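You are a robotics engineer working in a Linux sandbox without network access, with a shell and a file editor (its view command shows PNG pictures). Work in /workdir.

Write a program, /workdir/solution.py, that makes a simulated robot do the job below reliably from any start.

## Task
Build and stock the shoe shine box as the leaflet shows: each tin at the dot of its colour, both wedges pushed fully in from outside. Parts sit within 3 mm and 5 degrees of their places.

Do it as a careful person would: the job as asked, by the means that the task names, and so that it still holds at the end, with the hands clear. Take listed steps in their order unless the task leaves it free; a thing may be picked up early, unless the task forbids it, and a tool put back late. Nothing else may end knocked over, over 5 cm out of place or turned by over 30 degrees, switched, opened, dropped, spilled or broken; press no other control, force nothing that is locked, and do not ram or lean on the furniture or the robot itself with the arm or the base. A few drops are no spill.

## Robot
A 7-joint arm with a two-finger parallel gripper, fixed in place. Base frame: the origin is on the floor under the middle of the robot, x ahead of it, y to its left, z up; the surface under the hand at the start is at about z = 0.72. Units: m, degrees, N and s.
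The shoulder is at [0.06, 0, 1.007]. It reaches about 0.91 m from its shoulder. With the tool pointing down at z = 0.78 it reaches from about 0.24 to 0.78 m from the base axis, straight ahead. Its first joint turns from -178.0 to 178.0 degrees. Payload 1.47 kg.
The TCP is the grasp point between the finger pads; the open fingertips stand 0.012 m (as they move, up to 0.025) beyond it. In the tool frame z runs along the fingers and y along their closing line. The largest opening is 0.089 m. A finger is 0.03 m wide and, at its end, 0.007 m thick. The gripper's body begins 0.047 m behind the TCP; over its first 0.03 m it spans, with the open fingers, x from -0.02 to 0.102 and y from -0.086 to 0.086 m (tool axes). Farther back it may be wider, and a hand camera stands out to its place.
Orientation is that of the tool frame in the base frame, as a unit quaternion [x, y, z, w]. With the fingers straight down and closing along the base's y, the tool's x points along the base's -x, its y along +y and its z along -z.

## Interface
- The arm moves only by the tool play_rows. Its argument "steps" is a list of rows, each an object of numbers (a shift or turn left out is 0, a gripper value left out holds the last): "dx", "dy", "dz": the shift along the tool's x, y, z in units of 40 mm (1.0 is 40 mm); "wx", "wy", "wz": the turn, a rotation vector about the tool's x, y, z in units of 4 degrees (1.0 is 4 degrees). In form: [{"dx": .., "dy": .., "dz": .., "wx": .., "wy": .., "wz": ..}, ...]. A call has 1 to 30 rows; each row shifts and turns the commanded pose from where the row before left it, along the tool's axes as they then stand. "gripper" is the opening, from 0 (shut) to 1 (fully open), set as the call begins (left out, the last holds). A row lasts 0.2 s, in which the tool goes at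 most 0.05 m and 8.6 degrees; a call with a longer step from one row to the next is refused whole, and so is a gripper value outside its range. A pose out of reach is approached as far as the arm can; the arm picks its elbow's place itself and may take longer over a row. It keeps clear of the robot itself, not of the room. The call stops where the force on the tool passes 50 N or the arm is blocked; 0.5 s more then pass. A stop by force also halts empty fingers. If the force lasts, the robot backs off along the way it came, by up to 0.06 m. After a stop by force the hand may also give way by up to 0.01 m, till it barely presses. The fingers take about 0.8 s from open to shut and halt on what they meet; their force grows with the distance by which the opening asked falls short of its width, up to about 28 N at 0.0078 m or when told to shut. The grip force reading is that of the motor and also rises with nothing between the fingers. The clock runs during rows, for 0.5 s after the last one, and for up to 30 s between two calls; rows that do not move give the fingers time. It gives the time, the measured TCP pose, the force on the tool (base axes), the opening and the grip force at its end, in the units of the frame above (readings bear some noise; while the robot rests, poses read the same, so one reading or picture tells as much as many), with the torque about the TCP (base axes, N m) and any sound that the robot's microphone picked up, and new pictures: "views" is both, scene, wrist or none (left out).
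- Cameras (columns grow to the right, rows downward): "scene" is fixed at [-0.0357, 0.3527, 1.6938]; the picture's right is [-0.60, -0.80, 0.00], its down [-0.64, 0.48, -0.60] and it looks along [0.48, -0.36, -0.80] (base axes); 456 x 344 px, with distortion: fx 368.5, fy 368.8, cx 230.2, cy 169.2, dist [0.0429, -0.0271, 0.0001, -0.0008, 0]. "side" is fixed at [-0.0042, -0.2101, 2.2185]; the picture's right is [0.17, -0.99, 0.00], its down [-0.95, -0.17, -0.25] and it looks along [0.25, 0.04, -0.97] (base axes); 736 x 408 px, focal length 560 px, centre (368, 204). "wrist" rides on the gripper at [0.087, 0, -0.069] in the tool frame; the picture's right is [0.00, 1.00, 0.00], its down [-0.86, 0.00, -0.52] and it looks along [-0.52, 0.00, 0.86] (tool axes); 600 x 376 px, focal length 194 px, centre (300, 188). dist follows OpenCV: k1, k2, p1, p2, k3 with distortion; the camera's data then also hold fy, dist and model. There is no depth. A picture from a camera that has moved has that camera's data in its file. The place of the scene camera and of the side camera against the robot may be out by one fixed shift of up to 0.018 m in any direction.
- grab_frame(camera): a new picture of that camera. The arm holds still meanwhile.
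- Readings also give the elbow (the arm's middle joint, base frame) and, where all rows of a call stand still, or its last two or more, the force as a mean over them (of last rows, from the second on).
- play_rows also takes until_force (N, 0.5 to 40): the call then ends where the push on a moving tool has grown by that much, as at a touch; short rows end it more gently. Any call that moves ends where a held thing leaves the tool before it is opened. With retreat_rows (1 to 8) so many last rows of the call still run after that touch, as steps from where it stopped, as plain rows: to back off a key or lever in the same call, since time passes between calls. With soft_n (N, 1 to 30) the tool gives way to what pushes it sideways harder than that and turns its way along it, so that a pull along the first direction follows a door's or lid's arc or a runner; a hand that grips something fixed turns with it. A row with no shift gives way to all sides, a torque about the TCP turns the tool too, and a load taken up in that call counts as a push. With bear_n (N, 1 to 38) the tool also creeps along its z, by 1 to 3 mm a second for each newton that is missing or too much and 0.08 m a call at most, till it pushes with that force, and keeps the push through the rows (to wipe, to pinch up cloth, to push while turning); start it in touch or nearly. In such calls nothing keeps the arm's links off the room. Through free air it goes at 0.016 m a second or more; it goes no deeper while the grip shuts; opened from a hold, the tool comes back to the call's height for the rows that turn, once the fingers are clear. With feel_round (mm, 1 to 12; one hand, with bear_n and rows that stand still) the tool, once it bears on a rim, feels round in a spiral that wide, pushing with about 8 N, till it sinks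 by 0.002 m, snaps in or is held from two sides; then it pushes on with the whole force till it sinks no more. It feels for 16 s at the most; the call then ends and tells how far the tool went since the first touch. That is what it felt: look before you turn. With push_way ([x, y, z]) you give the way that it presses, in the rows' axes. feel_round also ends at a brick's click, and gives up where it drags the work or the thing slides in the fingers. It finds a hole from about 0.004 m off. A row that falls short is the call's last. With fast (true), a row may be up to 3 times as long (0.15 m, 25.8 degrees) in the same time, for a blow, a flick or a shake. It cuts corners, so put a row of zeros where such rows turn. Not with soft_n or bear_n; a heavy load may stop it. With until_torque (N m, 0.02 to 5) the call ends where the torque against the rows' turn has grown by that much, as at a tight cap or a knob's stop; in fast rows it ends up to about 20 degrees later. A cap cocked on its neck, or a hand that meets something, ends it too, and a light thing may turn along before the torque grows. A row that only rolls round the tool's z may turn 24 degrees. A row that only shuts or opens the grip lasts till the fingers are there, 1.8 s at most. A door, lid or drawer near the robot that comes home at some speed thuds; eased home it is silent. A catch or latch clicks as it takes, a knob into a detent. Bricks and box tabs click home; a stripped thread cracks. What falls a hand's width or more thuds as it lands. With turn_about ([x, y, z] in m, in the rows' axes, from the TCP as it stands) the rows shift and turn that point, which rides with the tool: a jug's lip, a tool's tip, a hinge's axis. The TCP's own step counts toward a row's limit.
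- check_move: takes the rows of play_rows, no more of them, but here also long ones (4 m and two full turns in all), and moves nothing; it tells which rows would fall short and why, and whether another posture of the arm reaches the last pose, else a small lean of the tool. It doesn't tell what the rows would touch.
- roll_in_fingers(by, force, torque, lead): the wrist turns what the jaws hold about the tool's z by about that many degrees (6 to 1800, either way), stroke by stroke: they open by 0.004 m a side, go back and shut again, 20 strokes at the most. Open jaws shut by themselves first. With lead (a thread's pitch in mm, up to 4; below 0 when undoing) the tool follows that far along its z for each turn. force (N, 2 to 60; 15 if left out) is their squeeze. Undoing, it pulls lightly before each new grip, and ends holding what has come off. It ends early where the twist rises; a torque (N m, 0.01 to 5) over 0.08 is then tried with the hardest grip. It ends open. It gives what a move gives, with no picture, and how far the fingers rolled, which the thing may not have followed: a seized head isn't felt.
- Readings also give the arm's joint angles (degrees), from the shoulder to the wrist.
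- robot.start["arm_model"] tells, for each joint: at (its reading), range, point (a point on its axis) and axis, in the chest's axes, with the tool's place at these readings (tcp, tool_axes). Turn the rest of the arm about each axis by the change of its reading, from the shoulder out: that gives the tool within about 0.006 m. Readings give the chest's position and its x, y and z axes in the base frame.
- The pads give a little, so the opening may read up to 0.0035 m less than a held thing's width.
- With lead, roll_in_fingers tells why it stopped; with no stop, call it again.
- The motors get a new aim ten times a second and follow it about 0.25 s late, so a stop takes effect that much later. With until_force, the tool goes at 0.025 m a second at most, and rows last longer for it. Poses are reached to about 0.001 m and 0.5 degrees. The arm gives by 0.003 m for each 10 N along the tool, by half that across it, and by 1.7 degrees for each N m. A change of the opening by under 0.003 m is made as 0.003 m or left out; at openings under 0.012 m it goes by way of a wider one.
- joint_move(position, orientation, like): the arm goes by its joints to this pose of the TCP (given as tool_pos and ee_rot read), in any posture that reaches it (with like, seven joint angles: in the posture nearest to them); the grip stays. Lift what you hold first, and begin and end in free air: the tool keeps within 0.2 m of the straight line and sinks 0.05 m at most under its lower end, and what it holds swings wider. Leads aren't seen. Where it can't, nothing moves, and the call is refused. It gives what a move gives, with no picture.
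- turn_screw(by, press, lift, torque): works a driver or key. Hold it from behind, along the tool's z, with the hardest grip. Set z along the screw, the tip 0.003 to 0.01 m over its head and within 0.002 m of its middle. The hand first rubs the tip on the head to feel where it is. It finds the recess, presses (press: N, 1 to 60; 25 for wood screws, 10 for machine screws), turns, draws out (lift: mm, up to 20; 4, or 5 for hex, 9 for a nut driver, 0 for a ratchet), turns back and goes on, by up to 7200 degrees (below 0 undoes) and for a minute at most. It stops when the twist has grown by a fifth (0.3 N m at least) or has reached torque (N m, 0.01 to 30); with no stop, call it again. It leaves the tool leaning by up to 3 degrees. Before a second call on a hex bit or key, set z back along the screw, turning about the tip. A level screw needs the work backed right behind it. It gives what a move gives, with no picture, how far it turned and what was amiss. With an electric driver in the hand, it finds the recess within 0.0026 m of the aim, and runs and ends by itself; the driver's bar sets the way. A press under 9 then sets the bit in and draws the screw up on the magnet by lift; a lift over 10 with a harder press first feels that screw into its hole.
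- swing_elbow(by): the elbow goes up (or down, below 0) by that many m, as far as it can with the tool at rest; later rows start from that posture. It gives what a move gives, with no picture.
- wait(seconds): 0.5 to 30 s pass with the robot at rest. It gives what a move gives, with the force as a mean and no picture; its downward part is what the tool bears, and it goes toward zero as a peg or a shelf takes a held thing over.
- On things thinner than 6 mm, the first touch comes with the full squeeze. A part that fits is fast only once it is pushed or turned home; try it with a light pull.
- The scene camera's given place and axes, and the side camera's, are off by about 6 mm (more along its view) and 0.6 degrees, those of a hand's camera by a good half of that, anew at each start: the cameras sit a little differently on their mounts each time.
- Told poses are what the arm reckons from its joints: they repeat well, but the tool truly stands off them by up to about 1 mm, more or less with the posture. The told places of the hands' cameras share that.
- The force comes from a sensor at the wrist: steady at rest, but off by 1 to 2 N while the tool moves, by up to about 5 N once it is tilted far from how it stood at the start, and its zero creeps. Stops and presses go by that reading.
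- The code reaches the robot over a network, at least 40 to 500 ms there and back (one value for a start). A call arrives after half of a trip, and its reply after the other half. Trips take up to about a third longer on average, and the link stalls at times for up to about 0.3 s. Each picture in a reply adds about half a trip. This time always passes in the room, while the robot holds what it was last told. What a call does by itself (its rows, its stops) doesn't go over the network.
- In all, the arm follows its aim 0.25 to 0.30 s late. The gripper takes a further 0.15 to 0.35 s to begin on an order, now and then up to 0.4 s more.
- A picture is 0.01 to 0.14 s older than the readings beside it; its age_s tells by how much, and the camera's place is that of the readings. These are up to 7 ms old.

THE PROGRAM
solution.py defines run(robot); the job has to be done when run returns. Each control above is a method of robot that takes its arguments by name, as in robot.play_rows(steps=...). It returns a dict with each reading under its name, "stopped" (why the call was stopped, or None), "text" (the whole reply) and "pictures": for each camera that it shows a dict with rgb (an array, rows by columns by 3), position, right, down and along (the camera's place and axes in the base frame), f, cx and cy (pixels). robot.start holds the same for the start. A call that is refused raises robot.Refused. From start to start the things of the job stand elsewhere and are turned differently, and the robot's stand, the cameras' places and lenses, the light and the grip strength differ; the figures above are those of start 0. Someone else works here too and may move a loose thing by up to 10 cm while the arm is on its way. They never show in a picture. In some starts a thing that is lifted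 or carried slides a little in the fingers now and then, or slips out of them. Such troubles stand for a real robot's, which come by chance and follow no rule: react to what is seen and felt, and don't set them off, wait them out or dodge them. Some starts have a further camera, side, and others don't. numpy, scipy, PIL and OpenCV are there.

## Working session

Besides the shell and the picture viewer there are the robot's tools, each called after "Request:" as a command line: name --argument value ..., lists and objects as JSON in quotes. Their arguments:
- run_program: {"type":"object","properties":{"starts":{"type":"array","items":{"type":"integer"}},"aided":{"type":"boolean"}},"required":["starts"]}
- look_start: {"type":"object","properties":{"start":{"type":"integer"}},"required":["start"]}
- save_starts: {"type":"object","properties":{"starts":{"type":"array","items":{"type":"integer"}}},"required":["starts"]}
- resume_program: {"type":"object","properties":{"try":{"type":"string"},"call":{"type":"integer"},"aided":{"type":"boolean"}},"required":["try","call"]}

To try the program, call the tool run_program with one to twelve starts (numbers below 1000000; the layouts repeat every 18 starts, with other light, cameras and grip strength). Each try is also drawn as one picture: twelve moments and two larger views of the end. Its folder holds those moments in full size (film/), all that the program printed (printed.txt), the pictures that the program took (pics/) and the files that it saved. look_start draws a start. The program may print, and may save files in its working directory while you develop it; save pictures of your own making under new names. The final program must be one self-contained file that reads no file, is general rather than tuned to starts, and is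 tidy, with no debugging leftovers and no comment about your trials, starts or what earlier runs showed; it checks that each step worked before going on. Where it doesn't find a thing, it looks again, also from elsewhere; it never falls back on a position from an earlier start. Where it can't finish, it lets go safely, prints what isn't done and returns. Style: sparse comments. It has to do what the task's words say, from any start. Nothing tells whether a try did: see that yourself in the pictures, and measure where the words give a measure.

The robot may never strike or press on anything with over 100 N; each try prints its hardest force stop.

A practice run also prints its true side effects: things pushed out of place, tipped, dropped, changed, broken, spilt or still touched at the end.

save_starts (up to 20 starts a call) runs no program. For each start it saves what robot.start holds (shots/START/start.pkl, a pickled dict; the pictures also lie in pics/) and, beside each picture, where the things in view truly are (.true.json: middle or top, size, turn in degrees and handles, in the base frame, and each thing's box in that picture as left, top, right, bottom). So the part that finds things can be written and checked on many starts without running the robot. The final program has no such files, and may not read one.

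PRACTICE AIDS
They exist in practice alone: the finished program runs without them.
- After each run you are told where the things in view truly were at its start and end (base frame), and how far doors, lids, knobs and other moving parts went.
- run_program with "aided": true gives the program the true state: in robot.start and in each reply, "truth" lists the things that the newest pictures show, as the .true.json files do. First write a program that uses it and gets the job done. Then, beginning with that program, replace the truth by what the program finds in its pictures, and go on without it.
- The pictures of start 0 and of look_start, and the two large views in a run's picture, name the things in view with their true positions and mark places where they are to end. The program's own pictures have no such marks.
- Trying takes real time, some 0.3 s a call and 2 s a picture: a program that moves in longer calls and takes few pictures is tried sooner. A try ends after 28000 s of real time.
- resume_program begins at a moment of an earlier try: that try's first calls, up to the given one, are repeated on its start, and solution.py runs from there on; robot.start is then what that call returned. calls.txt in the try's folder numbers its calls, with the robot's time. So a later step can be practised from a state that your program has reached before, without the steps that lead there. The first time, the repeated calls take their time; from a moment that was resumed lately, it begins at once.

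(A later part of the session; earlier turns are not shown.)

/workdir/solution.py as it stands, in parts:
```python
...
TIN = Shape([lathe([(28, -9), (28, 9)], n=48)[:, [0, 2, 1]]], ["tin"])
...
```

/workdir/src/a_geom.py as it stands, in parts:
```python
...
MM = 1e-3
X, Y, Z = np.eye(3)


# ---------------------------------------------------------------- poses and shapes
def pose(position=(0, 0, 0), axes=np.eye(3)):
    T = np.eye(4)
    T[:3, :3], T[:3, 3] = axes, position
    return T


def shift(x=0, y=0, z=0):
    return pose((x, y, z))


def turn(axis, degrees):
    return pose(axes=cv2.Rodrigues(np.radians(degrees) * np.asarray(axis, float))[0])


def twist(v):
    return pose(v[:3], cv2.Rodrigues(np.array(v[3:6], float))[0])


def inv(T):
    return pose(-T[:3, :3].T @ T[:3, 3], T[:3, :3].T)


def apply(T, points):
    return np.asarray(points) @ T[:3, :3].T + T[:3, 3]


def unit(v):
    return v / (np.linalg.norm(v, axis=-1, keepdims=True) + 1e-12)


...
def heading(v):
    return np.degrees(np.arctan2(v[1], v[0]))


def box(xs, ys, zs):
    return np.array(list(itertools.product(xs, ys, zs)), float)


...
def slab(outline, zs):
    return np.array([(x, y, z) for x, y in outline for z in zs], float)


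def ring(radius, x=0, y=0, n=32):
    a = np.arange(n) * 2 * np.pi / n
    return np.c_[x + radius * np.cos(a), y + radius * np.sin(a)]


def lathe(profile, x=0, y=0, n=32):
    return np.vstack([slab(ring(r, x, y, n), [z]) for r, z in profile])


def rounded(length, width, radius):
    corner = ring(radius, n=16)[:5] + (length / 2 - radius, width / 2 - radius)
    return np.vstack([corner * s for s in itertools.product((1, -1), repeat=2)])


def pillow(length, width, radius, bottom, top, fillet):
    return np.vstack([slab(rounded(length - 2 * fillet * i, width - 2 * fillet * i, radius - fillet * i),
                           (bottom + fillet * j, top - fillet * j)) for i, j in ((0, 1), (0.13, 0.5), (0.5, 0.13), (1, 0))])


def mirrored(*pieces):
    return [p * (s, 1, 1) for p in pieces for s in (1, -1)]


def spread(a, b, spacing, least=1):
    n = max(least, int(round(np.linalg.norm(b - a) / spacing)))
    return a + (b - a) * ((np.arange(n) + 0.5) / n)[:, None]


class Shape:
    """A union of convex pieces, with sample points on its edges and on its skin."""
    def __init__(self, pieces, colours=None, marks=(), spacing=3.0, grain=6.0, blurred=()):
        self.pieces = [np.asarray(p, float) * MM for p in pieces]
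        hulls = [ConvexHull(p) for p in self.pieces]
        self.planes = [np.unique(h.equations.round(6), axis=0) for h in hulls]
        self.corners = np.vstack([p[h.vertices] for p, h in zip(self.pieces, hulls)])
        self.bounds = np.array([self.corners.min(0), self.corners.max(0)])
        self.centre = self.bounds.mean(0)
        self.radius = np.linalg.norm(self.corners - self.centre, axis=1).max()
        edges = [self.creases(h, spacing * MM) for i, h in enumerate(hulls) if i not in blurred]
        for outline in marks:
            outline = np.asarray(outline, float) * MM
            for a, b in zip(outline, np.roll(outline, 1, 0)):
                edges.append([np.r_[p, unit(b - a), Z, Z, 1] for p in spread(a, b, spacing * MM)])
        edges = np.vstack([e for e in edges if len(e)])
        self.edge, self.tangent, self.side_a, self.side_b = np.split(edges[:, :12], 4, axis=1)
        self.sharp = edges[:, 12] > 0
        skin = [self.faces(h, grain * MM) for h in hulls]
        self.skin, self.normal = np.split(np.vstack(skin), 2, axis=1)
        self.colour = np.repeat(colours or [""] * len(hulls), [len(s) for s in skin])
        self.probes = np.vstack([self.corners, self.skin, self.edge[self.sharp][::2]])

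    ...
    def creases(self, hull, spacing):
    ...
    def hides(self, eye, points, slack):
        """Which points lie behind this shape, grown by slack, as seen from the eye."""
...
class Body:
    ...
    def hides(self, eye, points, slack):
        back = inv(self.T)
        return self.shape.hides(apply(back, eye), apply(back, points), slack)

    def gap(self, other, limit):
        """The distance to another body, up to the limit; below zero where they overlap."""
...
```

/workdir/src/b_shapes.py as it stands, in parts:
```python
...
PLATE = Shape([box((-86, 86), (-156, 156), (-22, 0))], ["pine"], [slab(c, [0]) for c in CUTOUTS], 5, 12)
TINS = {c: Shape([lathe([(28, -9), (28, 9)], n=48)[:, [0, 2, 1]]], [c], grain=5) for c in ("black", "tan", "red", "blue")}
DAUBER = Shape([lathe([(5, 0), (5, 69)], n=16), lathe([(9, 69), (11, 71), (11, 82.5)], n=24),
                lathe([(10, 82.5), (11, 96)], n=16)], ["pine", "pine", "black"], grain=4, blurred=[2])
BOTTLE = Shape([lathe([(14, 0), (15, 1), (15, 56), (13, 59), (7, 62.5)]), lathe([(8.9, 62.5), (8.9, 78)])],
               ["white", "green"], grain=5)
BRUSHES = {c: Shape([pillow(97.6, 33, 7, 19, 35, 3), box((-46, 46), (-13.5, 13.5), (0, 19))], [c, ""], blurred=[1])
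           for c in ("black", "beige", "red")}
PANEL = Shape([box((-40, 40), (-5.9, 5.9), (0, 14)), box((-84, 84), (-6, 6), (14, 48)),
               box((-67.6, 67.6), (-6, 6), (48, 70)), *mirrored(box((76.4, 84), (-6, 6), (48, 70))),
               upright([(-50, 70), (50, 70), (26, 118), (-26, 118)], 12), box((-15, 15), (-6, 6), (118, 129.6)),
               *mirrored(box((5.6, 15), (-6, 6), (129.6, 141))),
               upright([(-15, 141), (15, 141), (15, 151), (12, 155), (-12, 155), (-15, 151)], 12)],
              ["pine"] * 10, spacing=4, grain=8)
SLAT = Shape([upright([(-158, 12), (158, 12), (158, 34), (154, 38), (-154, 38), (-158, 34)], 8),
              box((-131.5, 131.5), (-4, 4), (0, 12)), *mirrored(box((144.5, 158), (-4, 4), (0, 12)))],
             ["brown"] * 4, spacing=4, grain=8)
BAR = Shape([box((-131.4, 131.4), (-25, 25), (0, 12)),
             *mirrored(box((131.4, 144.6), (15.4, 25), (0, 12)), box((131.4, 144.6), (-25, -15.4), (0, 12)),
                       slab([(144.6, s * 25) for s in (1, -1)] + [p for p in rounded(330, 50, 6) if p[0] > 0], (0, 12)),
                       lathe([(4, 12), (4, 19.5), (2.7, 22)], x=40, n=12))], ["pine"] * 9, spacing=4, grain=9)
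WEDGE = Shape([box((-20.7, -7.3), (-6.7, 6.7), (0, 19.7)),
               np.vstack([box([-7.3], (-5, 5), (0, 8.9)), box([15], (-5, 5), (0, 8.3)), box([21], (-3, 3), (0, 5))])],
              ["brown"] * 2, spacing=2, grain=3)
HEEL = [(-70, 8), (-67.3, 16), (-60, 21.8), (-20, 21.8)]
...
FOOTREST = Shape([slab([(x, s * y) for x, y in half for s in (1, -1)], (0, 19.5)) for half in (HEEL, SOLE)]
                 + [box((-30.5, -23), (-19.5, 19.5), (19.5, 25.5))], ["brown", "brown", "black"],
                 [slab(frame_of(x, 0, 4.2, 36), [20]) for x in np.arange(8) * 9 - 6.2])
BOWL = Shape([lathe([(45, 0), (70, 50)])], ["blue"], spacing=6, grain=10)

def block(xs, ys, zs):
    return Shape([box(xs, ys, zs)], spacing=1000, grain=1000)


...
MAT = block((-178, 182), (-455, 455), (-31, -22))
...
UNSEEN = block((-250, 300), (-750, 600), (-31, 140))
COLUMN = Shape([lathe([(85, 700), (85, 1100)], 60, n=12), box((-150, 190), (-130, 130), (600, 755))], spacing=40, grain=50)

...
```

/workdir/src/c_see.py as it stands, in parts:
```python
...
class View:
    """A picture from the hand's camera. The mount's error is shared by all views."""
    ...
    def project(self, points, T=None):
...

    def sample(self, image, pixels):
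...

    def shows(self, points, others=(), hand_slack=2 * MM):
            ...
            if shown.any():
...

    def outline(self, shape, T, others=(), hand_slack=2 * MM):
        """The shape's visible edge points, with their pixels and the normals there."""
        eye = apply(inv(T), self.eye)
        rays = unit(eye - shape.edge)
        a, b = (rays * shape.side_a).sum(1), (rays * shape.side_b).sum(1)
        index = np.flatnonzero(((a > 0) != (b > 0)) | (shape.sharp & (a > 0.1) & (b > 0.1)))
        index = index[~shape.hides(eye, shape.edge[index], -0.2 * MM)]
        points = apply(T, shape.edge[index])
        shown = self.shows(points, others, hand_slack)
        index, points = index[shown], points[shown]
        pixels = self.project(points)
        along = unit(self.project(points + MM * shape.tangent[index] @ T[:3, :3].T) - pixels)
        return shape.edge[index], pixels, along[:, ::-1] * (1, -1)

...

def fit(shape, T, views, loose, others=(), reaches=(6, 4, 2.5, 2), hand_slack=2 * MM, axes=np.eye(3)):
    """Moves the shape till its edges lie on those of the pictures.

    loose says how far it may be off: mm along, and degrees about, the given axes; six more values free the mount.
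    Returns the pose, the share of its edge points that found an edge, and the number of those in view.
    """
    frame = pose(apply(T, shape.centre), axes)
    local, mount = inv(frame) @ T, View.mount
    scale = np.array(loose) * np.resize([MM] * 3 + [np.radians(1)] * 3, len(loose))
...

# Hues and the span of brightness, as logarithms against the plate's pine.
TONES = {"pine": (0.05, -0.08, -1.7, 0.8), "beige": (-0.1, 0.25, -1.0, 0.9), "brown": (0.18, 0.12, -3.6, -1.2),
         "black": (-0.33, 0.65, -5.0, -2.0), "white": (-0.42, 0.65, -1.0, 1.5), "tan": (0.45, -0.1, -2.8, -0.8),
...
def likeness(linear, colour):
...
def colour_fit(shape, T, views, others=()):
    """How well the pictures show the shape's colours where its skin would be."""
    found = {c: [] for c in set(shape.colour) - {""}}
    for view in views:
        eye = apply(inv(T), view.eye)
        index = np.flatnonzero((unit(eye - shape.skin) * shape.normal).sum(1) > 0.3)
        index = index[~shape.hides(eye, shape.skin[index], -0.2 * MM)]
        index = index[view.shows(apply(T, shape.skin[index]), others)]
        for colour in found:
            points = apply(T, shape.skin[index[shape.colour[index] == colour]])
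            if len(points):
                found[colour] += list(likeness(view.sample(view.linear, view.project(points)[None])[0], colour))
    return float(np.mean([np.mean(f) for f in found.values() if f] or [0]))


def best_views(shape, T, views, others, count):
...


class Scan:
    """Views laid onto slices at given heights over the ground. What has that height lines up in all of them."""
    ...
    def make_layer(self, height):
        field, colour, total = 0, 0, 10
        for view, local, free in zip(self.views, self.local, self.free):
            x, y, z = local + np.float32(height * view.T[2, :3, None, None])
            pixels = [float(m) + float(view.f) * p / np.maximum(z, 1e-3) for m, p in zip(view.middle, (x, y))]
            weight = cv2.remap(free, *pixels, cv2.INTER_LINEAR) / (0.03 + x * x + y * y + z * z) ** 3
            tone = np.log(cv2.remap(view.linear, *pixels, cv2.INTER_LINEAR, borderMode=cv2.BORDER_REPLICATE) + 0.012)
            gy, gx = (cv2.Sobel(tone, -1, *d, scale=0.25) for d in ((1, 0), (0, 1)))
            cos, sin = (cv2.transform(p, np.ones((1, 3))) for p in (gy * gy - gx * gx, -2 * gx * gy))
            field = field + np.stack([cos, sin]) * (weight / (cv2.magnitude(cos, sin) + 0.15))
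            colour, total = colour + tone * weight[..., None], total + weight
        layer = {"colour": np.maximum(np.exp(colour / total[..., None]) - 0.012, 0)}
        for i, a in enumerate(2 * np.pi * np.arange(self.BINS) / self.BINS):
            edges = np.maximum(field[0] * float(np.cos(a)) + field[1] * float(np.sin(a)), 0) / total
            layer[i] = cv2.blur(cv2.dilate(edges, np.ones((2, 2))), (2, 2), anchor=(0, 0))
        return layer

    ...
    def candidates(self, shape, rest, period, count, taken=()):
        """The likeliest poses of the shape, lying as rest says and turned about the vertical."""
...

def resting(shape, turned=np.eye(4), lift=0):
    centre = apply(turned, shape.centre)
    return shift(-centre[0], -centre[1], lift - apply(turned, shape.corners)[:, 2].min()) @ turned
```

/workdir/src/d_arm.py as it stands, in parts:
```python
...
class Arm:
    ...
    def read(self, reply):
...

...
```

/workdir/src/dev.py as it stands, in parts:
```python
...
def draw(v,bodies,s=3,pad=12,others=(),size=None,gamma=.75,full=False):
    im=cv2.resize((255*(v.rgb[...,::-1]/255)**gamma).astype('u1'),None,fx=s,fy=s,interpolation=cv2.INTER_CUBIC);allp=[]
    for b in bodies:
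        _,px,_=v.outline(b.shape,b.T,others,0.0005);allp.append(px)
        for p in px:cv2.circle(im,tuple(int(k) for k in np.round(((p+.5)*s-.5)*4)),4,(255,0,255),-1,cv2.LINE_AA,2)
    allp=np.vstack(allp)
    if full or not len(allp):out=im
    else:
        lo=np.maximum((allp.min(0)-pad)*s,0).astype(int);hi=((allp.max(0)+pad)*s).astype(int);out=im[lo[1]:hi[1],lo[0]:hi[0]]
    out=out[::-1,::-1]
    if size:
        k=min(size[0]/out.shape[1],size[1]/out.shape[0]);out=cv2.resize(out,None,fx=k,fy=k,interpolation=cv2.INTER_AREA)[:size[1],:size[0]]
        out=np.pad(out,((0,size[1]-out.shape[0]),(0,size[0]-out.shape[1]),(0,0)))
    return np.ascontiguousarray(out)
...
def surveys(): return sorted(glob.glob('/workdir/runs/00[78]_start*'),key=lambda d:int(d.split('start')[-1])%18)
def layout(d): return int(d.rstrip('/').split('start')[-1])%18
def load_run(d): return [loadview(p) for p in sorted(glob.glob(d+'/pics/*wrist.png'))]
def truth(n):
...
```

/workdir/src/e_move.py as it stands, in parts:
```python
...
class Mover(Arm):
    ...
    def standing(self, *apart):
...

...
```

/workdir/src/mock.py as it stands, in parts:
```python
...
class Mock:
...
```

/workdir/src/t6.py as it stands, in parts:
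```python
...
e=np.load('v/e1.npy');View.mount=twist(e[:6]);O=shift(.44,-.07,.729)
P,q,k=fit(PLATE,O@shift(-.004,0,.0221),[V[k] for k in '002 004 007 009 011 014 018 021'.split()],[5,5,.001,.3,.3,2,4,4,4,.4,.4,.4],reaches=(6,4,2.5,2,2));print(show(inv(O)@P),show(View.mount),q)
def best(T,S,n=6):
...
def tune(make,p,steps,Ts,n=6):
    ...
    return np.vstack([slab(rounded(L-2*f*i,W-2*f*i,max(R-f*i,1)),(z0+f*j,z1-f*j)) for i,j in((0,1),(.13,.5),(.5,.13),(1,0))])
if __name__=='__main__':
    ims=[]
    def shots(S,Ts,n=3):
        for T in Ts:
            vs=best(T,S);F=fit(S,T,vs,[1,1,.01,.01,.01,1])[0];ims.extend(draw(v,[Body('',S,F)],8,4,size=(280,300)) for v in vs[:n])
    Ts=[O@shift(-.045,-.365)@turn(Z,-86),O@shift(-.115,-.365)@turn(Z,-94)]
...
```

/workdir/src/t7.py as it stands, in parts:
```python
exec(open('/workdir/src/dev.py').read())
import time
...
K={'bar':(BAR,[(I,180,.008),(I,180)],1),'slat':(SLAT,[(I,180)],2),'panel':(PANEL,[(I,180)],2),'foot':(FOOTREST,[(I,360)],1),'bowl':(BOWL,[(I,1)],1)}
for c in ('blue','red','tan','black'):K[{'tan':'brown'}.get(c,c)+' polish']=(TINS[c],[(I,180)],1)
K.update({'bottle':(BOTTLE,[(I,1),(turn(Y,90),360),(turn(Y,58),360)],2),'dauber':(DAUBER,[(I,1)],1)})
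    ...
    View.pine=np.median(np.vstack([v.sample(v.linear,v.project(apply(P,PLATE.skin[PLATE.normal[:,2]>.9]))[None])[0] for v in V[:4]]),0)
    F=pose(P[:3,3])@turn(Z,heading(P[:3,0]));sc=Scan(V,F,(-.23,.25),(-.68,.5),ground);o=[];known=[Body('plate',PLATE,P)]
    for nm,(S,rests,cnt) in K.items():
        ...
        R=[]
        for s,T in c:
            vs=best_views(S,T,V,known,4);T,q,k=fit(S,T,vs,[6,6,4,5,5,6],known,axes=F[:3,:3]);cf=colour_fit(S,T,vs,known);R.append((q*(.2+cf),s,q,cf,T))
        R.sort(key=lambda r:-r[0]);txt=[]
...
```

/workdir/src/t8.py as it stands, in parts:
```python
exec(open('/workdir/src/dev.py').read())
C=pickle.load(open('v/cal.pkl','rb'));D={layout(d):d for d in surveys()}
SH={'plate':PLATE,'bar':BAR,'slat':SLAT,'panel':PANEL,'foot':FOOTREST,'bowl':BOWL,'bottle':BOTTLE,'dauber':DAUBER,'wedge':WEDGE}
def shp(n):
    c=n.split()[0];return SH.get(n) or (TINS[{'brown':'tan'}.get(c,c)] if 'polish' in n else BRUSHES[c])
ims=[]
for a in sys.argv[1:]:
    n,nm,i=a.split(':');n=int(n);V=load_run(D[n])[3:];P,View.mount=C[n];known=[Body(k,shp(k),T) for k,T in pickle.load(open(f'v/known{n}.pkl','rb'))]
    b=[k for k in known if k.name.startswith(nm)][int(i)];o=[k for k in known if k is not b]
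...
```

View /workdir/v/m.png

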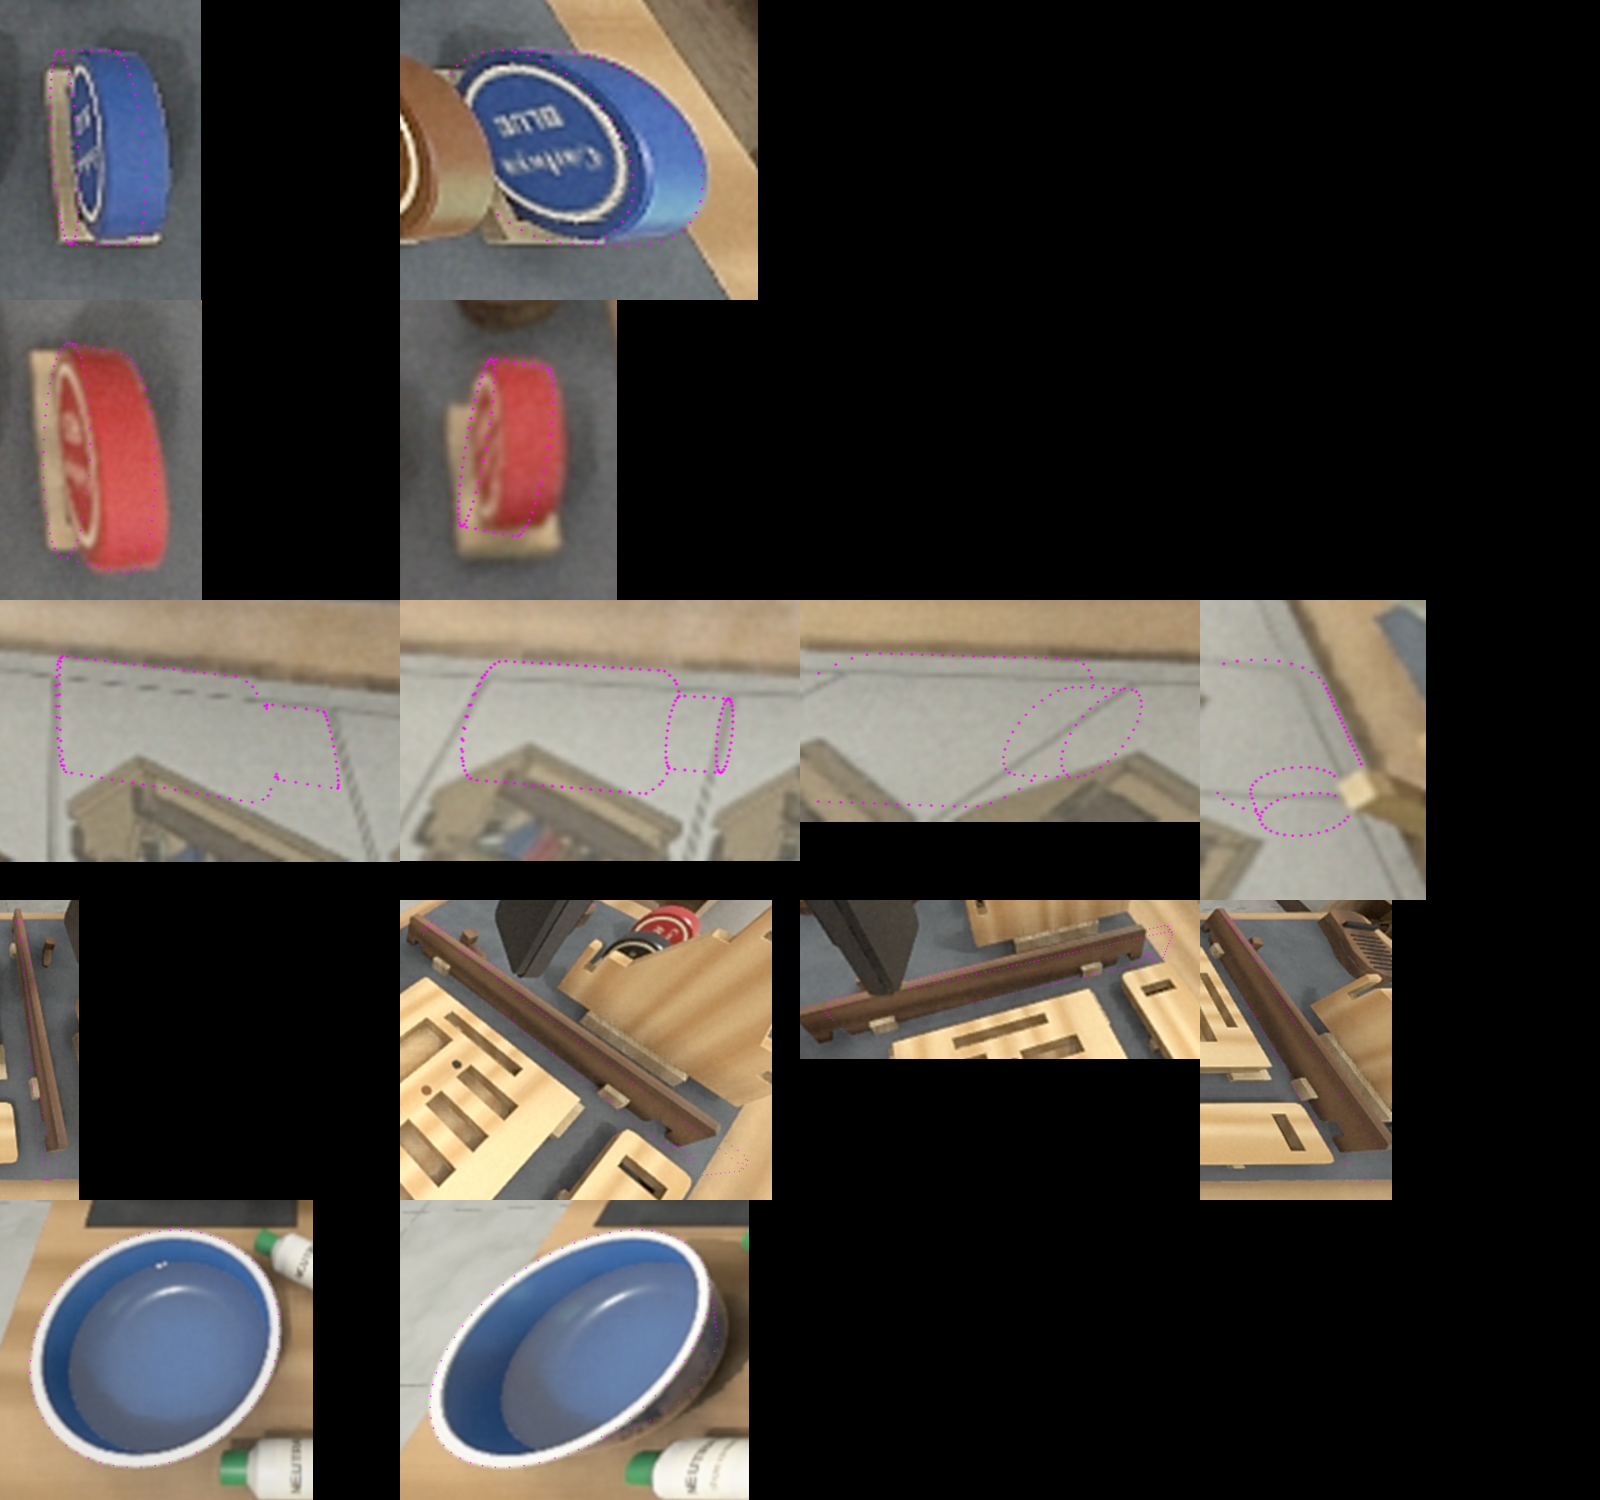

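```bash
cd /workdir; python - <<'E'
s=open('src/a_geom.py').read()
old=s[s.index("        edges = [self.creases("):s.index("        self.sharp =")]
s=s.replace(old,'''        colours = colours or [""] * len(hulls)
        edges = [self.creases(h, spacing * MM)[:0 if i in blurred else None] for i, h in enumerate(hulls)]
        for outline in marks:
            outline = np.asarray(outline, float) * MM
            facing = unit(np.cross(outline[1] - outline[0], outline[2] - outline[1]))
            edges.append([np.r_[p, unit(b - a), facing, facing, 1]
                          for a, b in zip(outline, np.roll(outline, 1, 0)) for p in spread(a, b, spacing * MM)])
        self.edge_colour = np.repeat(colours + colours[:1] * len(marks), [len(e) for e in edges])
        edges = np.vstack(edges)
        self.edge, self.tangent, self.side_a, self.side_b = np.split(edges[:, :12], 4, axis=1)
''')
s=s.replace('np.repeat(colours or [""] * len(hulls), [len(s) for s in skin])','np.repeat(colours, [len(s) for s in skin])')
open('src/a_geom.py','w').write(s)

s=open('src/b_shapes.py').read()
s=s.replace('''TINS = {c: Shape([lathe([(28, -9), (28, 9)], n=48)[:, [0, 2, 1]]], [c], grain=5) for c in ("black", "tan", "red", "blue")}''',
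'''LABEL = [slab(ring(r, n=24), [-9])[:, [0, 2, 1]] for r in (RA, RB)]
TINS = {c: Shape([lathe([(28, -9), (28, 9)], n=48)[:, [0, 2, 1]]], [c], LABEL, 4, 5) for c in ("black", "tan", "red", "blue")}'''.replace('RA','21.5').replace('RB','24'))
s=s.replace('lathe([(45, 0), (70, 50)])], ["blue"]','lathe([(52, 0), (64, 14), (70, 50)])], ["blue"]')
open('src/b_shapes.py','w').write(s)

s=open('src/c_see.py').read()
i=s.index('    def outline(');j=s.index('def fit(')
s=s[:i]+'''    def outline(self, shape, T, others=()):
        """Which of the shape's edge points are in view, with their pixels and the outward normals there."""
        eye = apply(inv(T), self.eye)
        rays = unit(eye - shape.edge)
        a, b = (rays * shape.side_a).sum(1), (rays * shape.side_b).sum(1)
        index = np.flatnonzero(((a > 0) != (b > 0)) | (shape.sharp & (a > 0.15) & (b > 0.15)))
        index = index[~shape.hides(eye, shape.edge[index], -0.2 * MM)]
        index = index[self.shows(apply(T, shape.edge[index]), others)]
        pixels, ahead, outside = (self.project(apply(T, shape.edge[index] + MM * d))
                                  for d in (0, shape.tangent[index], (shape.side_a + shape.side_b)[index]))
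        normals = unit(ahead - pixels)[:, ::-1] * (1, -1)
        return index, pixels, normals * np.sign(((outside - pixels) * normals).sum(1, keepdims=True))

    def find_edges(self, pixels, normals, colours, two_sided, reach):
        """For each pixel, the likeliest edge along its normal that has the colour inside, and its weight."""
        steps = np.arange(-reach - 3, reach + 3.1, 0.5)
        line = pixels[:, None] + steps[:, None] * normals[:, None]
        along = (normals[:, ::-1] * (1, -1))[:, None]
        profile = sum(self.sample(self.linear, line + k * along) for k in (-1, 0, 1)) / 3
        alike = np.ones(profile.shape[:2])
        for colour in set(colours) - {""}:
            alike[colours == colour] = np.minimum(1, 0.15 + 3 * likeness(profile[colours == colour], colour))
        alike = np.maximum(alike[:, :-9], alike[:, 9:] * two_sided[:, None])[:, 1:-1]
        inner, outer, steps = profile[:, 3:-6], profile[:, 6:-3], steps[3:-6] + 0.75
        slope = np.linalg.norm(outer - inner, axis=2)
        contrast = np.linalg.norm((outer - inner) / (outer + inner + 0.012), axis=2)[:, 1:-1]
        peak = (slope[:, 1:-1] >= slope[:, :-2]) & (slope[:, 1:-1] > slope[:, 2:])
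        weight = peak * alike * np.clip((contrast - 0.04) / 0.15, 0, 1)
        k, row = (weight * np.minimum(contrast, 0.3) ** 0.5 * np.exp(-(steps[1:-1] / reach) ** 2)).argmax(1), np.arange(len(pixels))
        before, top, after = slope[row, k], slope[row, k + 1], slope[row, k + 2]
        offset = steps[k + 1] + 0.25 * np.clip((after - before) / (2 * top - before - after + 1e-9), -1, 1)
        return pixels + offset[:, None] * normals, weight[row, k]

    def match(self, shape, T, others, reach):
        index, pixels, normals = self.outline(shape, T, others)
        if not len(index):
            return index, pixels, normals, np.zeros(0)
        flat = (shape.side_a[index] == shape.side_b[index]).all(1)
        pixels, weight = self.find_edges(pixels, normals, shape.edge_colour[index], flat, reach)
        return index, pixels, normals, weight


'''+s[j:]
i=s.index('def fit(');j=s.index('# Hues and')
s=s[:i]+'''def fit(shape, T, views, loose, others=(), reaches=(6, 4, 2.5, 2), axes=np.eye(3)):
    """Moves the shape till its edges lie on those of the pictures.

    loose says how far it may be off: mm along, and degrees about, the given axes; six more values free the mount.
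    Returns the pose and the share of its edges that were found, balanced over their directions.
    """
    frame = pose(apply(T, shape.centre), axes)
    local, mount = inv(frame) @ T, View.mount
    scale = np.array(loose) * np.resize([MM] * 3 + [np.radians(1)] * 3, len(loose))
    x, prior = np.zeros(len(loose)), np.eye(len(loose))

    def placed(x):
        if len(x) > 6:
            View.mount = mount @ twist((x * scale)[6:])
        return frame @ twist(x * scale) @ local

    def errors(x):
        T = placed(x)
        return np.concatenate([((view.project(apply(T, shape.edge[index])) - pixels) * normals).sum(1)
                               for view, (index, pixels, normals, _) in zip(views, found)])

    for reach in reaches:
        found = [view.match(shape, placed(x), others, reach) for view in views]
        if sum(len(m[0]) for m in found) < 8:
            return T, 0.0
        weight, error = np.concatenate([m[3] for m in found]), errors(x)
        slopes = np.stack([(errors(x + 1e-3 * e) - error) / 1e-3 for e in prior], axis=1)
        step = 0 * x
        for width in np.geomspace(reach, reach / 5, 6):
            w = weight / (1 + ((error + slopes @ step) / width) ** 2) ** 2 / max(1, width)
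            step = -np.linalg.solve(slopes.T @ (w[:, None] * slopes) + prior, slopes.T @ (w * error) + x)
        x = x + step
    good, T = weight * np.exp(-(errors(x) / 0.9) ** 2), placed(x)
    across = np.vstack([unit(np.cross(shape.tangent[m[0]], shape.edge[m[0]] - apply(inv(T), view.eye))) ** 2
                        for view, m in zip(views, found)])
    return T, float(np.prod((good @ across + 3 * good.mean()) / (across.sum(0) + 3)) ** (1 / 3))


'''+s[j:]
s=s.replace("    return float(np.mean([np.mean(f) for f in found.values() if f] or [0]))","    means = [np.mean(f) for f in found.values() if f] or [0]\n    return float(np.prod(means) ** (1 / len(means)))")
s=s.replace("layer[i] = cv2.blur(cv2.dilate(edges, np.ones((2, 2))), (2, 2), anchor=(0, 0))","layer[i] = cv2.blur(cv2.dilate(edges, np.ones((2, 2))), (2, 2), anchor=(0, 0)) + 0.001")
open('src/c_see.py','w').write(s)
s=open('src/dev.py').read()
s=s.replace("v.outline(b.shape,b.T,others,0.0005)","v.outline(b.shape,b.T,others)")
open('src/dev.py','w').write(s)
s=open('src/t7.py').read()
s=s.replace("T,q,k=fit","T,q=fit").replace("(TINS[c],[(I,180)],1)","(TINS[c],[(I,180)],1)")
s=s.replace("for s,T in c:","for s,T in c+([(s,T@turn(Z,180)) for s,T in c[:3]] if 'polish' in nm else []):")
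open('src/t7.py','w').write(s)
s=open('src/t6.py').read()
s=s.replace("P,q,k=fit","P,q=fit");s=s[:s.index("if __name__")]
s+='''
if __name__=='__main__':
    Ts=[O@shift(.035,.395,.028),O@shift(.125,.395,.028),O@shift(.035,.335,.028),O@shift(.125,.335,.028)]
    S=tune(lambda R,f,a,b,h:Shape([lathe([(R-f,-h),(R,-h+f),(R,h-f),(R-f,h)] if f>.1 else [(R,-h),(R,h)],n=48)[:,[0,2,1]]],None,[slab(ring(r,n=24),[-9])[:,[0,2,1]] for r in(a,b)]),[28,0,21.5,24,9],[.3,0,.4,.4,.3],Ts,4)
'''
open('src/t6.py','w').write(s)
E
python src/t6.py
```

```text
[-4.12  0.36 22.1   0.01 -0.12 -0.04] [ 0.   -5.65 -0.47 -0.19  0.17  0.31] 0.9548544835917887
start 0.367
[27.1   0.   20.9  23.    8.55] 0.535
  free [ 0.91  0.01  0.24  0.31 -0.38 -0.26]  one [array([ 0.84,  0.  , -0.27]), array([ 0.94,  0.17, -0.17]), array([0.36, 0.24, 0.06])]
  free [ 0.83  0.04  0.27  0.44  0.11 -0.22]  one [array([ 0.87, -0.17, -0.16]), array([ 1.03,  0.25, -0.14]), array([0.56, 0.46, 1.1 ])]
  free [ 0.88  0.17  0.04  0.42 -0.28 -0.21]  one [array([0.95, 0.1 , 0.43]), array([ 0.83,  0.13, -0.1 ]), array([ 1.1 ,  0.16, -0.13])]
  free [ 0.74  0.15  0.27  0.57 -0.36  0.05]  one [array([ 0.83, -0.16,  0.09]), array([ 0.91,  0.16, -0.03]), array([1.7 , 0.84, 0.25])]
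```

```bash
cd /workdir; python - <<'E'
s=open('src/t6.py').read()
s=s[:s.index("    S=tune(lambda R,f,a,b,h")]+'''    S=tune(lambda R,f,a,b,h:Shape([lathe([(R-f*i,s*(h-f*j)) for s in(1,-1) for i,j in((0,1),(.13,.5),(.5,.13),(1,0))],n=48)[:,[0,2,1]]],None,[slab(ring(r,n=24),[-9])[:,[0,2,1]] for r in(a,b)]),[28,2,20.9,23,9],[.3,.5,.4,.4,.3],Ts,4)
'''
open('src/t6.py','w').write(s)
E
python src/t6.py
```

```text
[-4.12  0.36 22.1   0.01 -0.12 -0.04] [ 0.   -5.65 -0.47 -0.19  0.17  0.31] 0.9548544835917887
start 0.537
[27.7  2.  20.9 23.   9. ] 0.556
  free [ 1.01  0.19  0.    0.19 -0.9  -0.42]  one [array([ 0.91,  0.04, -0.2 ]), array([ 0.96,  0.19, -0.22]), array([ 1.67,  0.05, -0.99])]
  free [ 0.9   0.12  0.17  0.02 -0.32 -0.19]  one [array([ 0.86, -0.02, -0.14]), array([ 1.08,  0.29, -0.3 ]), array([0.99, 0.32, 0.68])]
  free [ 0.92  0.18 -0.17 -0.18 -0.09 -0.1 ]  one [array([0.78, 0.13, 0.11]), array([ 0.87,  0.16, -0.15]), array([1.71, 0.19, 0.24])]
  free [ 0.83  0.15  0.17  0.22  0.22 -0.09]  one [array([ 0.62, -0.01,  0.16]), array([ 0.89,  0.18, -0.15]), array([ 1.08,  1.06, -0.55])]
```

```bash
cd /workdir; python - <<'E'
s=open('src/b_shapes.py').read()
i=s.index('LABEL =');j=s.index('DAUBER = Shape')
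s=s[:i]+'''TIN = lathe([(25.8 + 2 * i, s * (7 + 2 * j)) for s in (1, -1) for i, j in FILLET], n=40)[:, [0, 2, 1]]
LABEL = [slab(ring(r, n=24), [-9])[:, [0, 2, 1]] for r in (20.9, 23)]
TINS = {c: Shape([TIN], [c], LABEL, 4, 5) for c in ("black", "brown", "red", "blue")}
'''+s[j:]
s=s.replace('["brown"] * 4','["walnut"] * 4').replace('["brown"] * 2','["walnut"] * 2').replace('["brown", "brown", "black"]','["walnut", "walnut", "black"]')
open('src/b_shapes.py','w').write(s)
s=open('src/a_geom.py').read()
s=s.replace('''X, Y, Z = np.eye(3)
''','''X, Y, Z = np.eye(3)
FILLET = [(1, 0), (0.87, 0.5), (0.5, 0.87), (0, 1)]
''')
i=s.index('def pillow');j=s.index('def mirrored')
s=s[:i]+'''def pillow(length, width, radius, bottom, top, fillet):
    insets = fillet * (1 - np.array(FILLET))
    return np.vstack([slab(rounded(length - 2 * a, width - 2 * a, radius - a), (bottom + b, top - b)) for a, b in insets])


'''+s[j:]
open('src/a_geom.py','w').write(s)
s=open('src/c_see.py').read()
s=s.replace('"brown": (0.18','"walnut": (0.18').replace('"tan":','"brown":')
s=s[:s.index('def resting')].rstrip()+'\n'
open('src/c_see.py','w').write(s)
s=open('src/t7.py').read()
s=s.replace("'tan'","'brown'").replace("exec(open('/workdir/src/dev.py').read())","""exec(open('/workdir/src/dev.py').read())
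def resting(shape, turned=np.eye(4), lift=0):
    centre = apply(turned, shape.centre)
    return shift(-centre[0], -centre[1], lift - apply(turned, shape.corners)[:, 2].min()) @ turned
""").replace("(-.23,.25)","(-.23,.22)")
open('src/t7.py','w').write(s)
E
sed -i "s/{'brown':'tan'}.get(c,c)/c/" src/t8.py
export OMP_NUM_THREADS=1 OPENBLAS_NUM_THREADS=1; (python src/t7.py 0 7 > /tmp/o1 & python src/t7.py 7 14 > /tmp/o2; wait; cat /tmp/o1 /tmp/o2 | sed 's/barb:[^|]*|/ /; s/|foof[^|]*|bowb[^|]*//')
```

```text
0 10  slas:75.45 63.37 /45.42|panp:67.53 53.41 /27.80|blup:62.60 /59.57|redp:60.47 /59.46|brop:73.40 /71.39|blap:45.82!89 /62.44|botb:80.77 72.74 /25.3|daud:49.33 /25.23|redb:54.83 /49.28|beib:78.86 /36.41|blab:77.81 /42.82|wedw:79.66 79.58 /34.61
1 10  slas:83.64 69.50 /41.47|panp:71.62 64.44 /29.83|blup:72.64 /72.62|redp:61.51 /59.49|brop:80.43 /76.43|blap:49.82!86 /49.83|botb:81.68 72.79 /11.4|daud:56.45 /34.21|redb:51.82 /47.28|beib:71.82 /41.62|blab:86.89 /51.83|wedw:86.68 78.62 /72.43
2 9  slas:83.61 74.46 /57.58|panp:70.58 66.46 /25.83|blup:71.63 /66.61|redp:63.49 /61.48|brop:76.45 /76.43|blap:58.81!87 /69.52|botb:86.72 62.69|daud:55.39 /20.42|redb:55.77 /49.34|beib:77.86 /36.44|blab:87.92 /49.86|wedw:75.63 75.50 /34.51
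5 9  slas:81.55 74.45 /55.63|panp:73.62 65.44 /16.54|blup:72.64 /69.62|redp:60.43 /55.45|brop:82.43 /79.44|blap:80.76 /82.73|botb:89.74 75.82 /33.3|daud:56.39 /31.24|redb:64.79|beib:77.84 /30.73|blab:86.83 /60.82|wedw:84.68 83.67 /42.70
7 10  slas:81.65 57.56 /46.51|panp:71.65 65.42 /12.57|blup:72.60 /69.61|redp:58.47 /56.48|brop:73.48 /72.48|blap:62.54 /62.54|botb:91.82 87.71 /17.6|daud:55.39 /22.45|redb:57.84|beib:84.91 /38.77|blab:87.82 /47.72|wedw:87.70 77.67 /43.78
9 10  slas:80.56 58.36 /40.49|panp:71.59 65.49 /11.53|blup:68.60 /53.61|redp:61.45 /59.46|brop:76.41 /73.40|blap:65.49 /63.50|botb:91.84 83.68 /29.2|daud:61.44 /27.20|redb:49.81 /51.31|beib:80.93!5 /39.65|blab:86.88 /51.82|wedw:85.65 78.61 /58.56
10 9  slas:71.57 63.44 /45.52|panp:64.69 58.52 /8.50|blup:59.58 /59.57|redp:57.45 /53.45|brop:66.51 /65.48|blap:61.54 /59.52|botb:83.74 79.77 /21.9|daud:48.47 /17.53|redb:51.82 /45.27|beib:67.88 /33.47|blab:65.78 /40.77|wedw:71.68 72.63 /45.68
11 10  slas:76.54 68.42 /43.63|panp:71.64 64.47 /21.31|blup:66.59 /61.60|redp:60.46 /58.45|brop:71.45 /69.44|blap:63.51 /49.63|botb:87.78 81.67 /17.5|daud:54.42 /17.16|redb:55.82 /47.32|beib:76.83 /36.43|blab:61.74 /39.82|wedw:78.66 76.66 /38.69
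12 10  slas:77.72 80.60 /44.50|panp:71.64 66.45 /15.31|blup:70.61 /67.59|redp:42.83!1009 /62.48|brop:72.47 /70.48|blap:65.54 /63.54|botb:76.85 59.54 /34.4|daud:55.36 /12.22|redb:24.68 /24.32|beib:82.81 /43.75|blab:77.81 /34.74|wedw:79.70 79.64 /52.58
13 10  slas:62.54 66.48 /36.42|panp:64.60 58.35 /25.80|blup:61.59 /60.60|redp:55.47 /54.45|brop:70.50 /66.48|blap:53.76!85 /53.73|botb:89.80 84.71 /17.3|daud:54.37 /19.24|redb:50.81 /46.37|beib:60.78 /36.43|blab:79.87 /54.71|wedw:75.68 71.63 /35.57
14 10  slas:80.59 68.42 /58.48|panp:70.61 63.46 /9.61|blup:70.60 /67.62|redp:61.48 /59.47|brop:73.46 /69.46|blap:46.76!86 /61.50|botb:86.74 82.69 /15.4|daud:60.40 /25.20|redb:57.78 /46.34|beib:78.88 /38.42|blab:78.74 /47.82|wedw:83.66 76.67 /35.68
15 10  slas:77.71 73.53 /43.46|panp:69.63 67.45 /14.60|blup:68.59 /67.58|redp:58.46 /56.48|brop:77.46 /66.46|blap:44.86!736 /49.72|botb:77.84 17.36!30 /12.6|daud:54.41 /23.23|redb:67.83|beib:69.84 /39.77|blab:33.69!732 /27.43|wedw:79.67 76.68 /57.63
16 9  slas:76.54 66.45 /48.62|panp:71.65 65.45 /12.75|blup:70.60 /66.59|redp:53.40 /52.40|brop:73.46 /71.46|blap:75.77 /58.56|botb:72.79 73.75|daud:59.43 /22.21|redb:52.81 /47.27|beib:83.89 /33.48|blab:73.74 /53.80|wedw:79.70 77.64 /51.58
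17 10  slas:81.65 56.61!26 /62.52|panp:69.62 65.50 /15.29|blup:66.62 /61.61|redp:53.50 /54.48|brop:72.50 /72.49|blap:61.54 /60.54|botb:91.80 82.72 /12.2|daud:58.47 /8.28|redb:54.83|beib:74.84 /44.52|blab:73.71 /46.82|wedw:81.70 79.66 /34.59
```

```bash
cd /workdir; python - <<'E'
s=open('src/b_shapes.py').read()
s=s.replace('''COLUMN = Shape''','''CORNER_STOPS = block((-94, 94), (-164, 164), (-22, -14))
FOREARM = Shape([lathe([(45, -260), (68, -60), (68, 20), (45, 50)], n=10)], spacing=25, grain=25)
COLUMN = Shape''')
s+='''

class Kind:
    """What parts of one sort have in common.

    rests: the ways it can lie, the usual one first, as (turn, yaw after which it looks the same, height of support).
    pinches: (point, closing axis, width) in mm. spins: the turns that leave it the same.
    leans: (turn, rest) - let go at that turn, it falls to that rest. cradle: the holder it comes in.
    """

    def __init__(self, shape, rests, pinches=(), spins=(0,), spin_axis=Z, leans=(), cradle=None):
        self.shape, self.pinches, self.cradle = shape, pinches, cradle
        self.rests = [(self.resting(turned, lift * MM), period) for turned, period, lift in rests]
        self.leans = [(self.resting(turned), self.rests[i][0]) for turned, i in leans]
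        self.spins = np.array([turn(spin_axis, a) for a in spins])

    def resting(self, turned, lift=0):
        centre = apply(turned, self.shape.centre)
        return shift(-centre[0], -centre[1], lift - apply(turned, self.shape.corners)[:, 2].min()) @ turned


AS_IS, ROUND, ALL_ROUND = np.eye(4), 1, range(0, 360, 15)
TIN_KINDS = {c: Kind(shape, [(AS_IS, 360, 0), (turn(X, -90), ROUND, 0), (turn(X, 90), ROUND, 0)],
                     [((0, 0, 14), Y, 18), ((0, 0, 0), X, 56)], ALL_ROUND, Y, cradle=block((-28, 28), (-16, 16), (0, 9)))
             for c, shape in TINS.items()}
BRUSH_KINDS = {c: Kind(shape, [(AS_IS, 180, 0), (turn(X, 86), 360, 0), (turn(X, 180), 180, 0)],
                       [((x, 0, 27), Y, 33) for x in (0, 18, -18)] + [((0, y, 17.5), Z, 35) for y in (7, -7)], (0, 180),
                       leans=[(turn(X, 20), 0), (turn(X, -20), 0), (turn(X, 115), 1), (turn(X, -115), 1)])
               for c, shape in BRUSHES.items()}
DAUBER_KIND = Kind(DAUBER, [(AS_IS, ROUND, 0), (turn(Y, 85), 360, 0)], [((0, 0, 78), Y, 22)], ALL_ROUND,
                   cradle=Shape([lathe([(11, 0), (11, 14)], n=8)], spacing=10))
BOTTLE_KIND = Kind(BOTTLE, [(AS_IS, ROUND, 0), (turn(Y, 90), 360, 0), (turn(Y, 58), 360, 0)],
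                   [((0, 0, 47), Y, 30), ((0, 0, 34), Y, 30)], ALL_ROUND)
PANEL_KIND = Kind(PANEL, [(AS_IS, 180, 0), (turn(X, 90), 360, 0)], [((0, 0, 143), Y, 12), ((0, 0, 140), X, 30)], (0, 180),
                  cradle=block((-48, 48), (-14, 14), (0, 11)))
SLAT_KIND = Kind(SLAT, [(AS_IS, 180, 0), (turn(X, 90), 360, 0)], [((0, 0, 30), Y, 8)], (0, 180),
                 cradle=Shape(mirrored(box((85, 105), (-12, 12), (0, 12))), spacing=10))
BAR_KIND = Kind(BAR, [(AS_IS, 180, 8), (AS_IS, 180, 0)], [((0, 0, 7), Y, 50)], (0, 180))
WEDGE_KIND = Kind(WEDGE, [(AS_IS, 360, 0), (turn(X, 90), 360, 0), (turn(X, -90), 360, 0), (turn(Y, -90), 360, 0)],
                  [((-14, 0, 12), Y, 14), ((0, 0, 3), X, 42)], leans=[(turn(X, 24), 0), (turn(X, -24), 0)])
FOOTREST_KIND = Kind(FOOTREST, [(AS_IS, 360, 0)], [((-36, 0, 12), Y, 43.6)])
BOWL_KIND = Kind(BOWL, [(AS_IS, ROUND, 0)])


class Part(Body):
    def __init__(self, name, kind):
        super().__init__(name, kind.shape)
        self.kind, self.seated = kind, False
'''
open('src/b_shapes.py','w').write(s)
E
cat > src/f_scene.py <<'E'


# ---------------------------------------------------------------- finding things

class Bench(Mover):
    """Keeps track of what lies where."""
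    REGION = (-0.24, 0.23), (-0.68, 0.52)
    SURE, LIKELY = 0.5, 0.38

    def __init__(self, robot):
        super().__init__(robot)
        self.plate, self.frame, self.cradles = Body("base plate", PLATE), None, []

    def ground(self, x, y):
        """The height of the mat or the table, against the plate's top."""
        low, high = MAT.bounds
        inside = np.minimum(np.minimum(x - low[0], high[0] - x), high[1] - np.abs(y))
        return low[2] + (high[2] - low[2]) * np.clip(0.5 + inside / 0.03, 0, 1)

    def hiding(self, body):
        return self.standing(body) + self.cradles + ([Body("load", self.held.shape, self.tool @ self.hold)] if self.held else [])

    def judge(self, body, T, views, loose, reaches=(6, 4, 2.5, 2), axes=None):
        """Fits the body near T. Returns how well the pictures then bear it out, and its pose."""
        others = self.hiding(body)
        views = best_views(body.shape, T, views, others, 4)
        T, quality = fit(body.shape, T, views, loose, others, reaches, self.frame[:3, :3] if axes is None else axes)
        return quality * min(1, colour_fit(body.shape, T, views, others) / 0.33), T

    def search(self, part, scan, rests):
        taken = self.standing(part)
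        found = [c for rest, period in rests for c in scan.candidates(part.shape, rest, period, 6, taken)]
        found = [T for _, T in sorted(found, key=lambda c: -c[0])[:8]]
        found = sorted((self.judge(part, T, scan.views, (6, 6, 4, 5, 5, 6)) for T in found), key=lambda c: -c[0])
        for _, T in found[:2]:
            back = pose(apply(T, part.shape.centre))
            found.append(self.judge(part, back @ turn(Z, 180) @ inv(back) @ T, scan.views, (4, 4, 3, 4, 4, 4)))
        for merit, T in sorted(found, key=lambda c: -c[0]):
            if all(Body(part.name, part.shape, T).gap(other, 0) > -4 * MM for other in taken):
                return merit, T
        return 0, None

    def find(self, part, scan):
        merit, T = self.search(part, scan, part.kind.rests[:1])
        if merit < self.SURE + 0.2 and part.kind.rests[1:]:
            merit, T = max((merit, T), self.search(part, scan, part.kind.rests[1:]), key=lambda c: c[0])
        part.T, part.merit = T if merit > self.LIKELY else None, merit
        return part.T is not None
E
cat > src/t7.py <<'E'
exec(open('/workdir/src/mock.py').read())
import time
C=pickle.load(open('v/cal.pkl','rb'))
def parts():
    return ([Part('bar',BAR_KIND)]+[Part('slat',SLAT_KIND) for i in(0,1)]+[Part('panel',PANEL_KIND) for i in(0,1)]+[Part('foot',FOOTREST_KIND),Part('bowl',BOWL_KIND)]
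    +[Part(c+' buffing',BRUSH_KINDS[c]) for c in('red','beige','black')]+[Part('bottle',BOTTLE_KIND) for i in(0,1)]+[Part(c+' polish',TIN_KINDS[c]) for c in('blue','red','brown','black')]
    +[Part('dauber',DAUBER_KIND)]+[Part('wedge',WEDGE_KIND) for i in(0,1)])
for d in surveys()[int(sys.argv[1]):int(sys.argv[2])]:
    n=layout(d);V=load_run(d)[3:];P,View.mount=C[n];tr=truth(n);t=time.time()
    View.pine=np.median(np.vstack([v.sample(v.linear,v.project(apply(P,PLATE.skin[PLATE.normal[:,2]>.9]))[None])[0] for v in V[:4]]),0)
    b=Bench(Mock(n));b.plate.T=P;b.frame=pose(P[:3,3])@turn(Z,heading(P[:3,0]));b.parts=[b.plate]+parts();sc=Scan(V,b.frame,*b.REGION,b.ground);o=[]
    for p in b.parts[1:]:
        b.find(p,sc);TT=[np.array(x['centre'])+[0,0,P[2,3]-.751] for x in tr if p.name in x['name']]
        e=-1 if p.T is None else min([np.linalg.norm(p.centre-q) for q in TT] or [0])*1e3
        o.append(p.name[:3]+f'{p.merit*100:.0f}'+(f'!{e:.0f}' if e>3 or e<0 else ''))
    print(n,round(time.time()-t),' '.join(o),flush=True);pickle.dump([(p.name,p.T) for p in b.standing()],open(f'v/known{n}.pkl','wb'))
E
sed -i "s/SH={'plate':PLATE/SH={'base plate':PLATE/" src/t8.py
export OMP_NUM_THREADS=1 OPENBLAS_NUM_THREADS=1; (python src/t7.py 0 7 > /tmp/o1 & python src/t7.py 7 14 > /tmp/o2; wait; cat /tmp/o1 /tmp/o2)
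```

```text
0 15 bar75 sla78 sla81 pan67 pan53 foo69 bow26!-1 red54 bei78 bla77 bot80 bot72 blu69 red59 bro73 bla62 dau49!3 wed79 wed79
1 15 bar78 sla83 sla84 pan71 pan64 foo92 bow36!-1 red53 bei71 bla86 bot81 bot72 blu75 red61 bro77 bla67 dau61 wed86 wed78
2 15 bar76 sla83 sla85 pan70 pan66 foo89 bow34!-1 red61 bei77 bla87 bot86 bot62 blu73 red63 bro76 bla68 dau56 wed75 wed75
5 14 bar78 sla81 sla85 pan73 pan65 foo89 bow34!-1 red55 bei78 bla86 bot89 bot75 blu73 red61 bro82 bla81 dau56 wed84 wed84
7 14 bar76 sla82 sla83 pan71 pan65 foo89 bow31!-1 red57 bei84 bla87 bot91 bot87 blu72 red59 bro75 bla62 dau56 wed87 wed77
9 14 bar78 sla81 sla86 pan71 pan66 foo93 bow33!-1 red59 bei79 bla85 bot92 bot83 blu72 red63 bro74 bla64 dau61 wed85 wed78
10 17 bar64 sla74 sla78 pan64 pan58 foo76 bow32!-1 red51 bei67 bla69!81 bot86 bot79 blu61 red58 bro66 bla61 dau48 wed72 wed71
11 14 bar76 sla76 sla82 pan71 pan64 foo68 bow30!-1 red57 bei76 bla78 bot87 bot81 blu71 red60 bro70 bla71 dau54 wed76 wed78
12 16 bar75 sla80 sla82 pan71 pan66 foo90 bow35!-1 red66 bei82 bla77 bot76 bot59 blu70 red61 bro73 bla65 dau55 wed79 wed79
13 16 bar72 sla75 sla78 pan64 pan58 foo86 bow33!-1 red61 bei60 bla79 bot89 bot84 blu64 red55 bro70 bla67 dau54 wed75 wed71
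14 13 bar78 sla80 sla83 pan70 pan63 foo88 bow31!-1 red63 bei78 bla78 bot86 bot82 blu71 red60 bro73 bla61 dau60 wed83 wed76
15 17 bar72 sla78 sla82 pan69 pan67 foo87 bow26!-1 red67 bei83!4 bla79 bot74 bot77 blu69 red58 bro77 bla62 dau54 wed79 wed76
16 15 bar75 sla76 sla83 pan71 pan65 foo90 bow37!-1 red62 bei83 bla73 bot73 bot72 blu70 red60 bro73 bla75 dau59 wed79 wed77
17 15 bar72 sla81 sla81 pan69 pan65 foo56 bow37!-1 red54 bei81 bla75 bot91 bot82 blu66 red57 bro73 bla61 dau58 wed81 wed79
```

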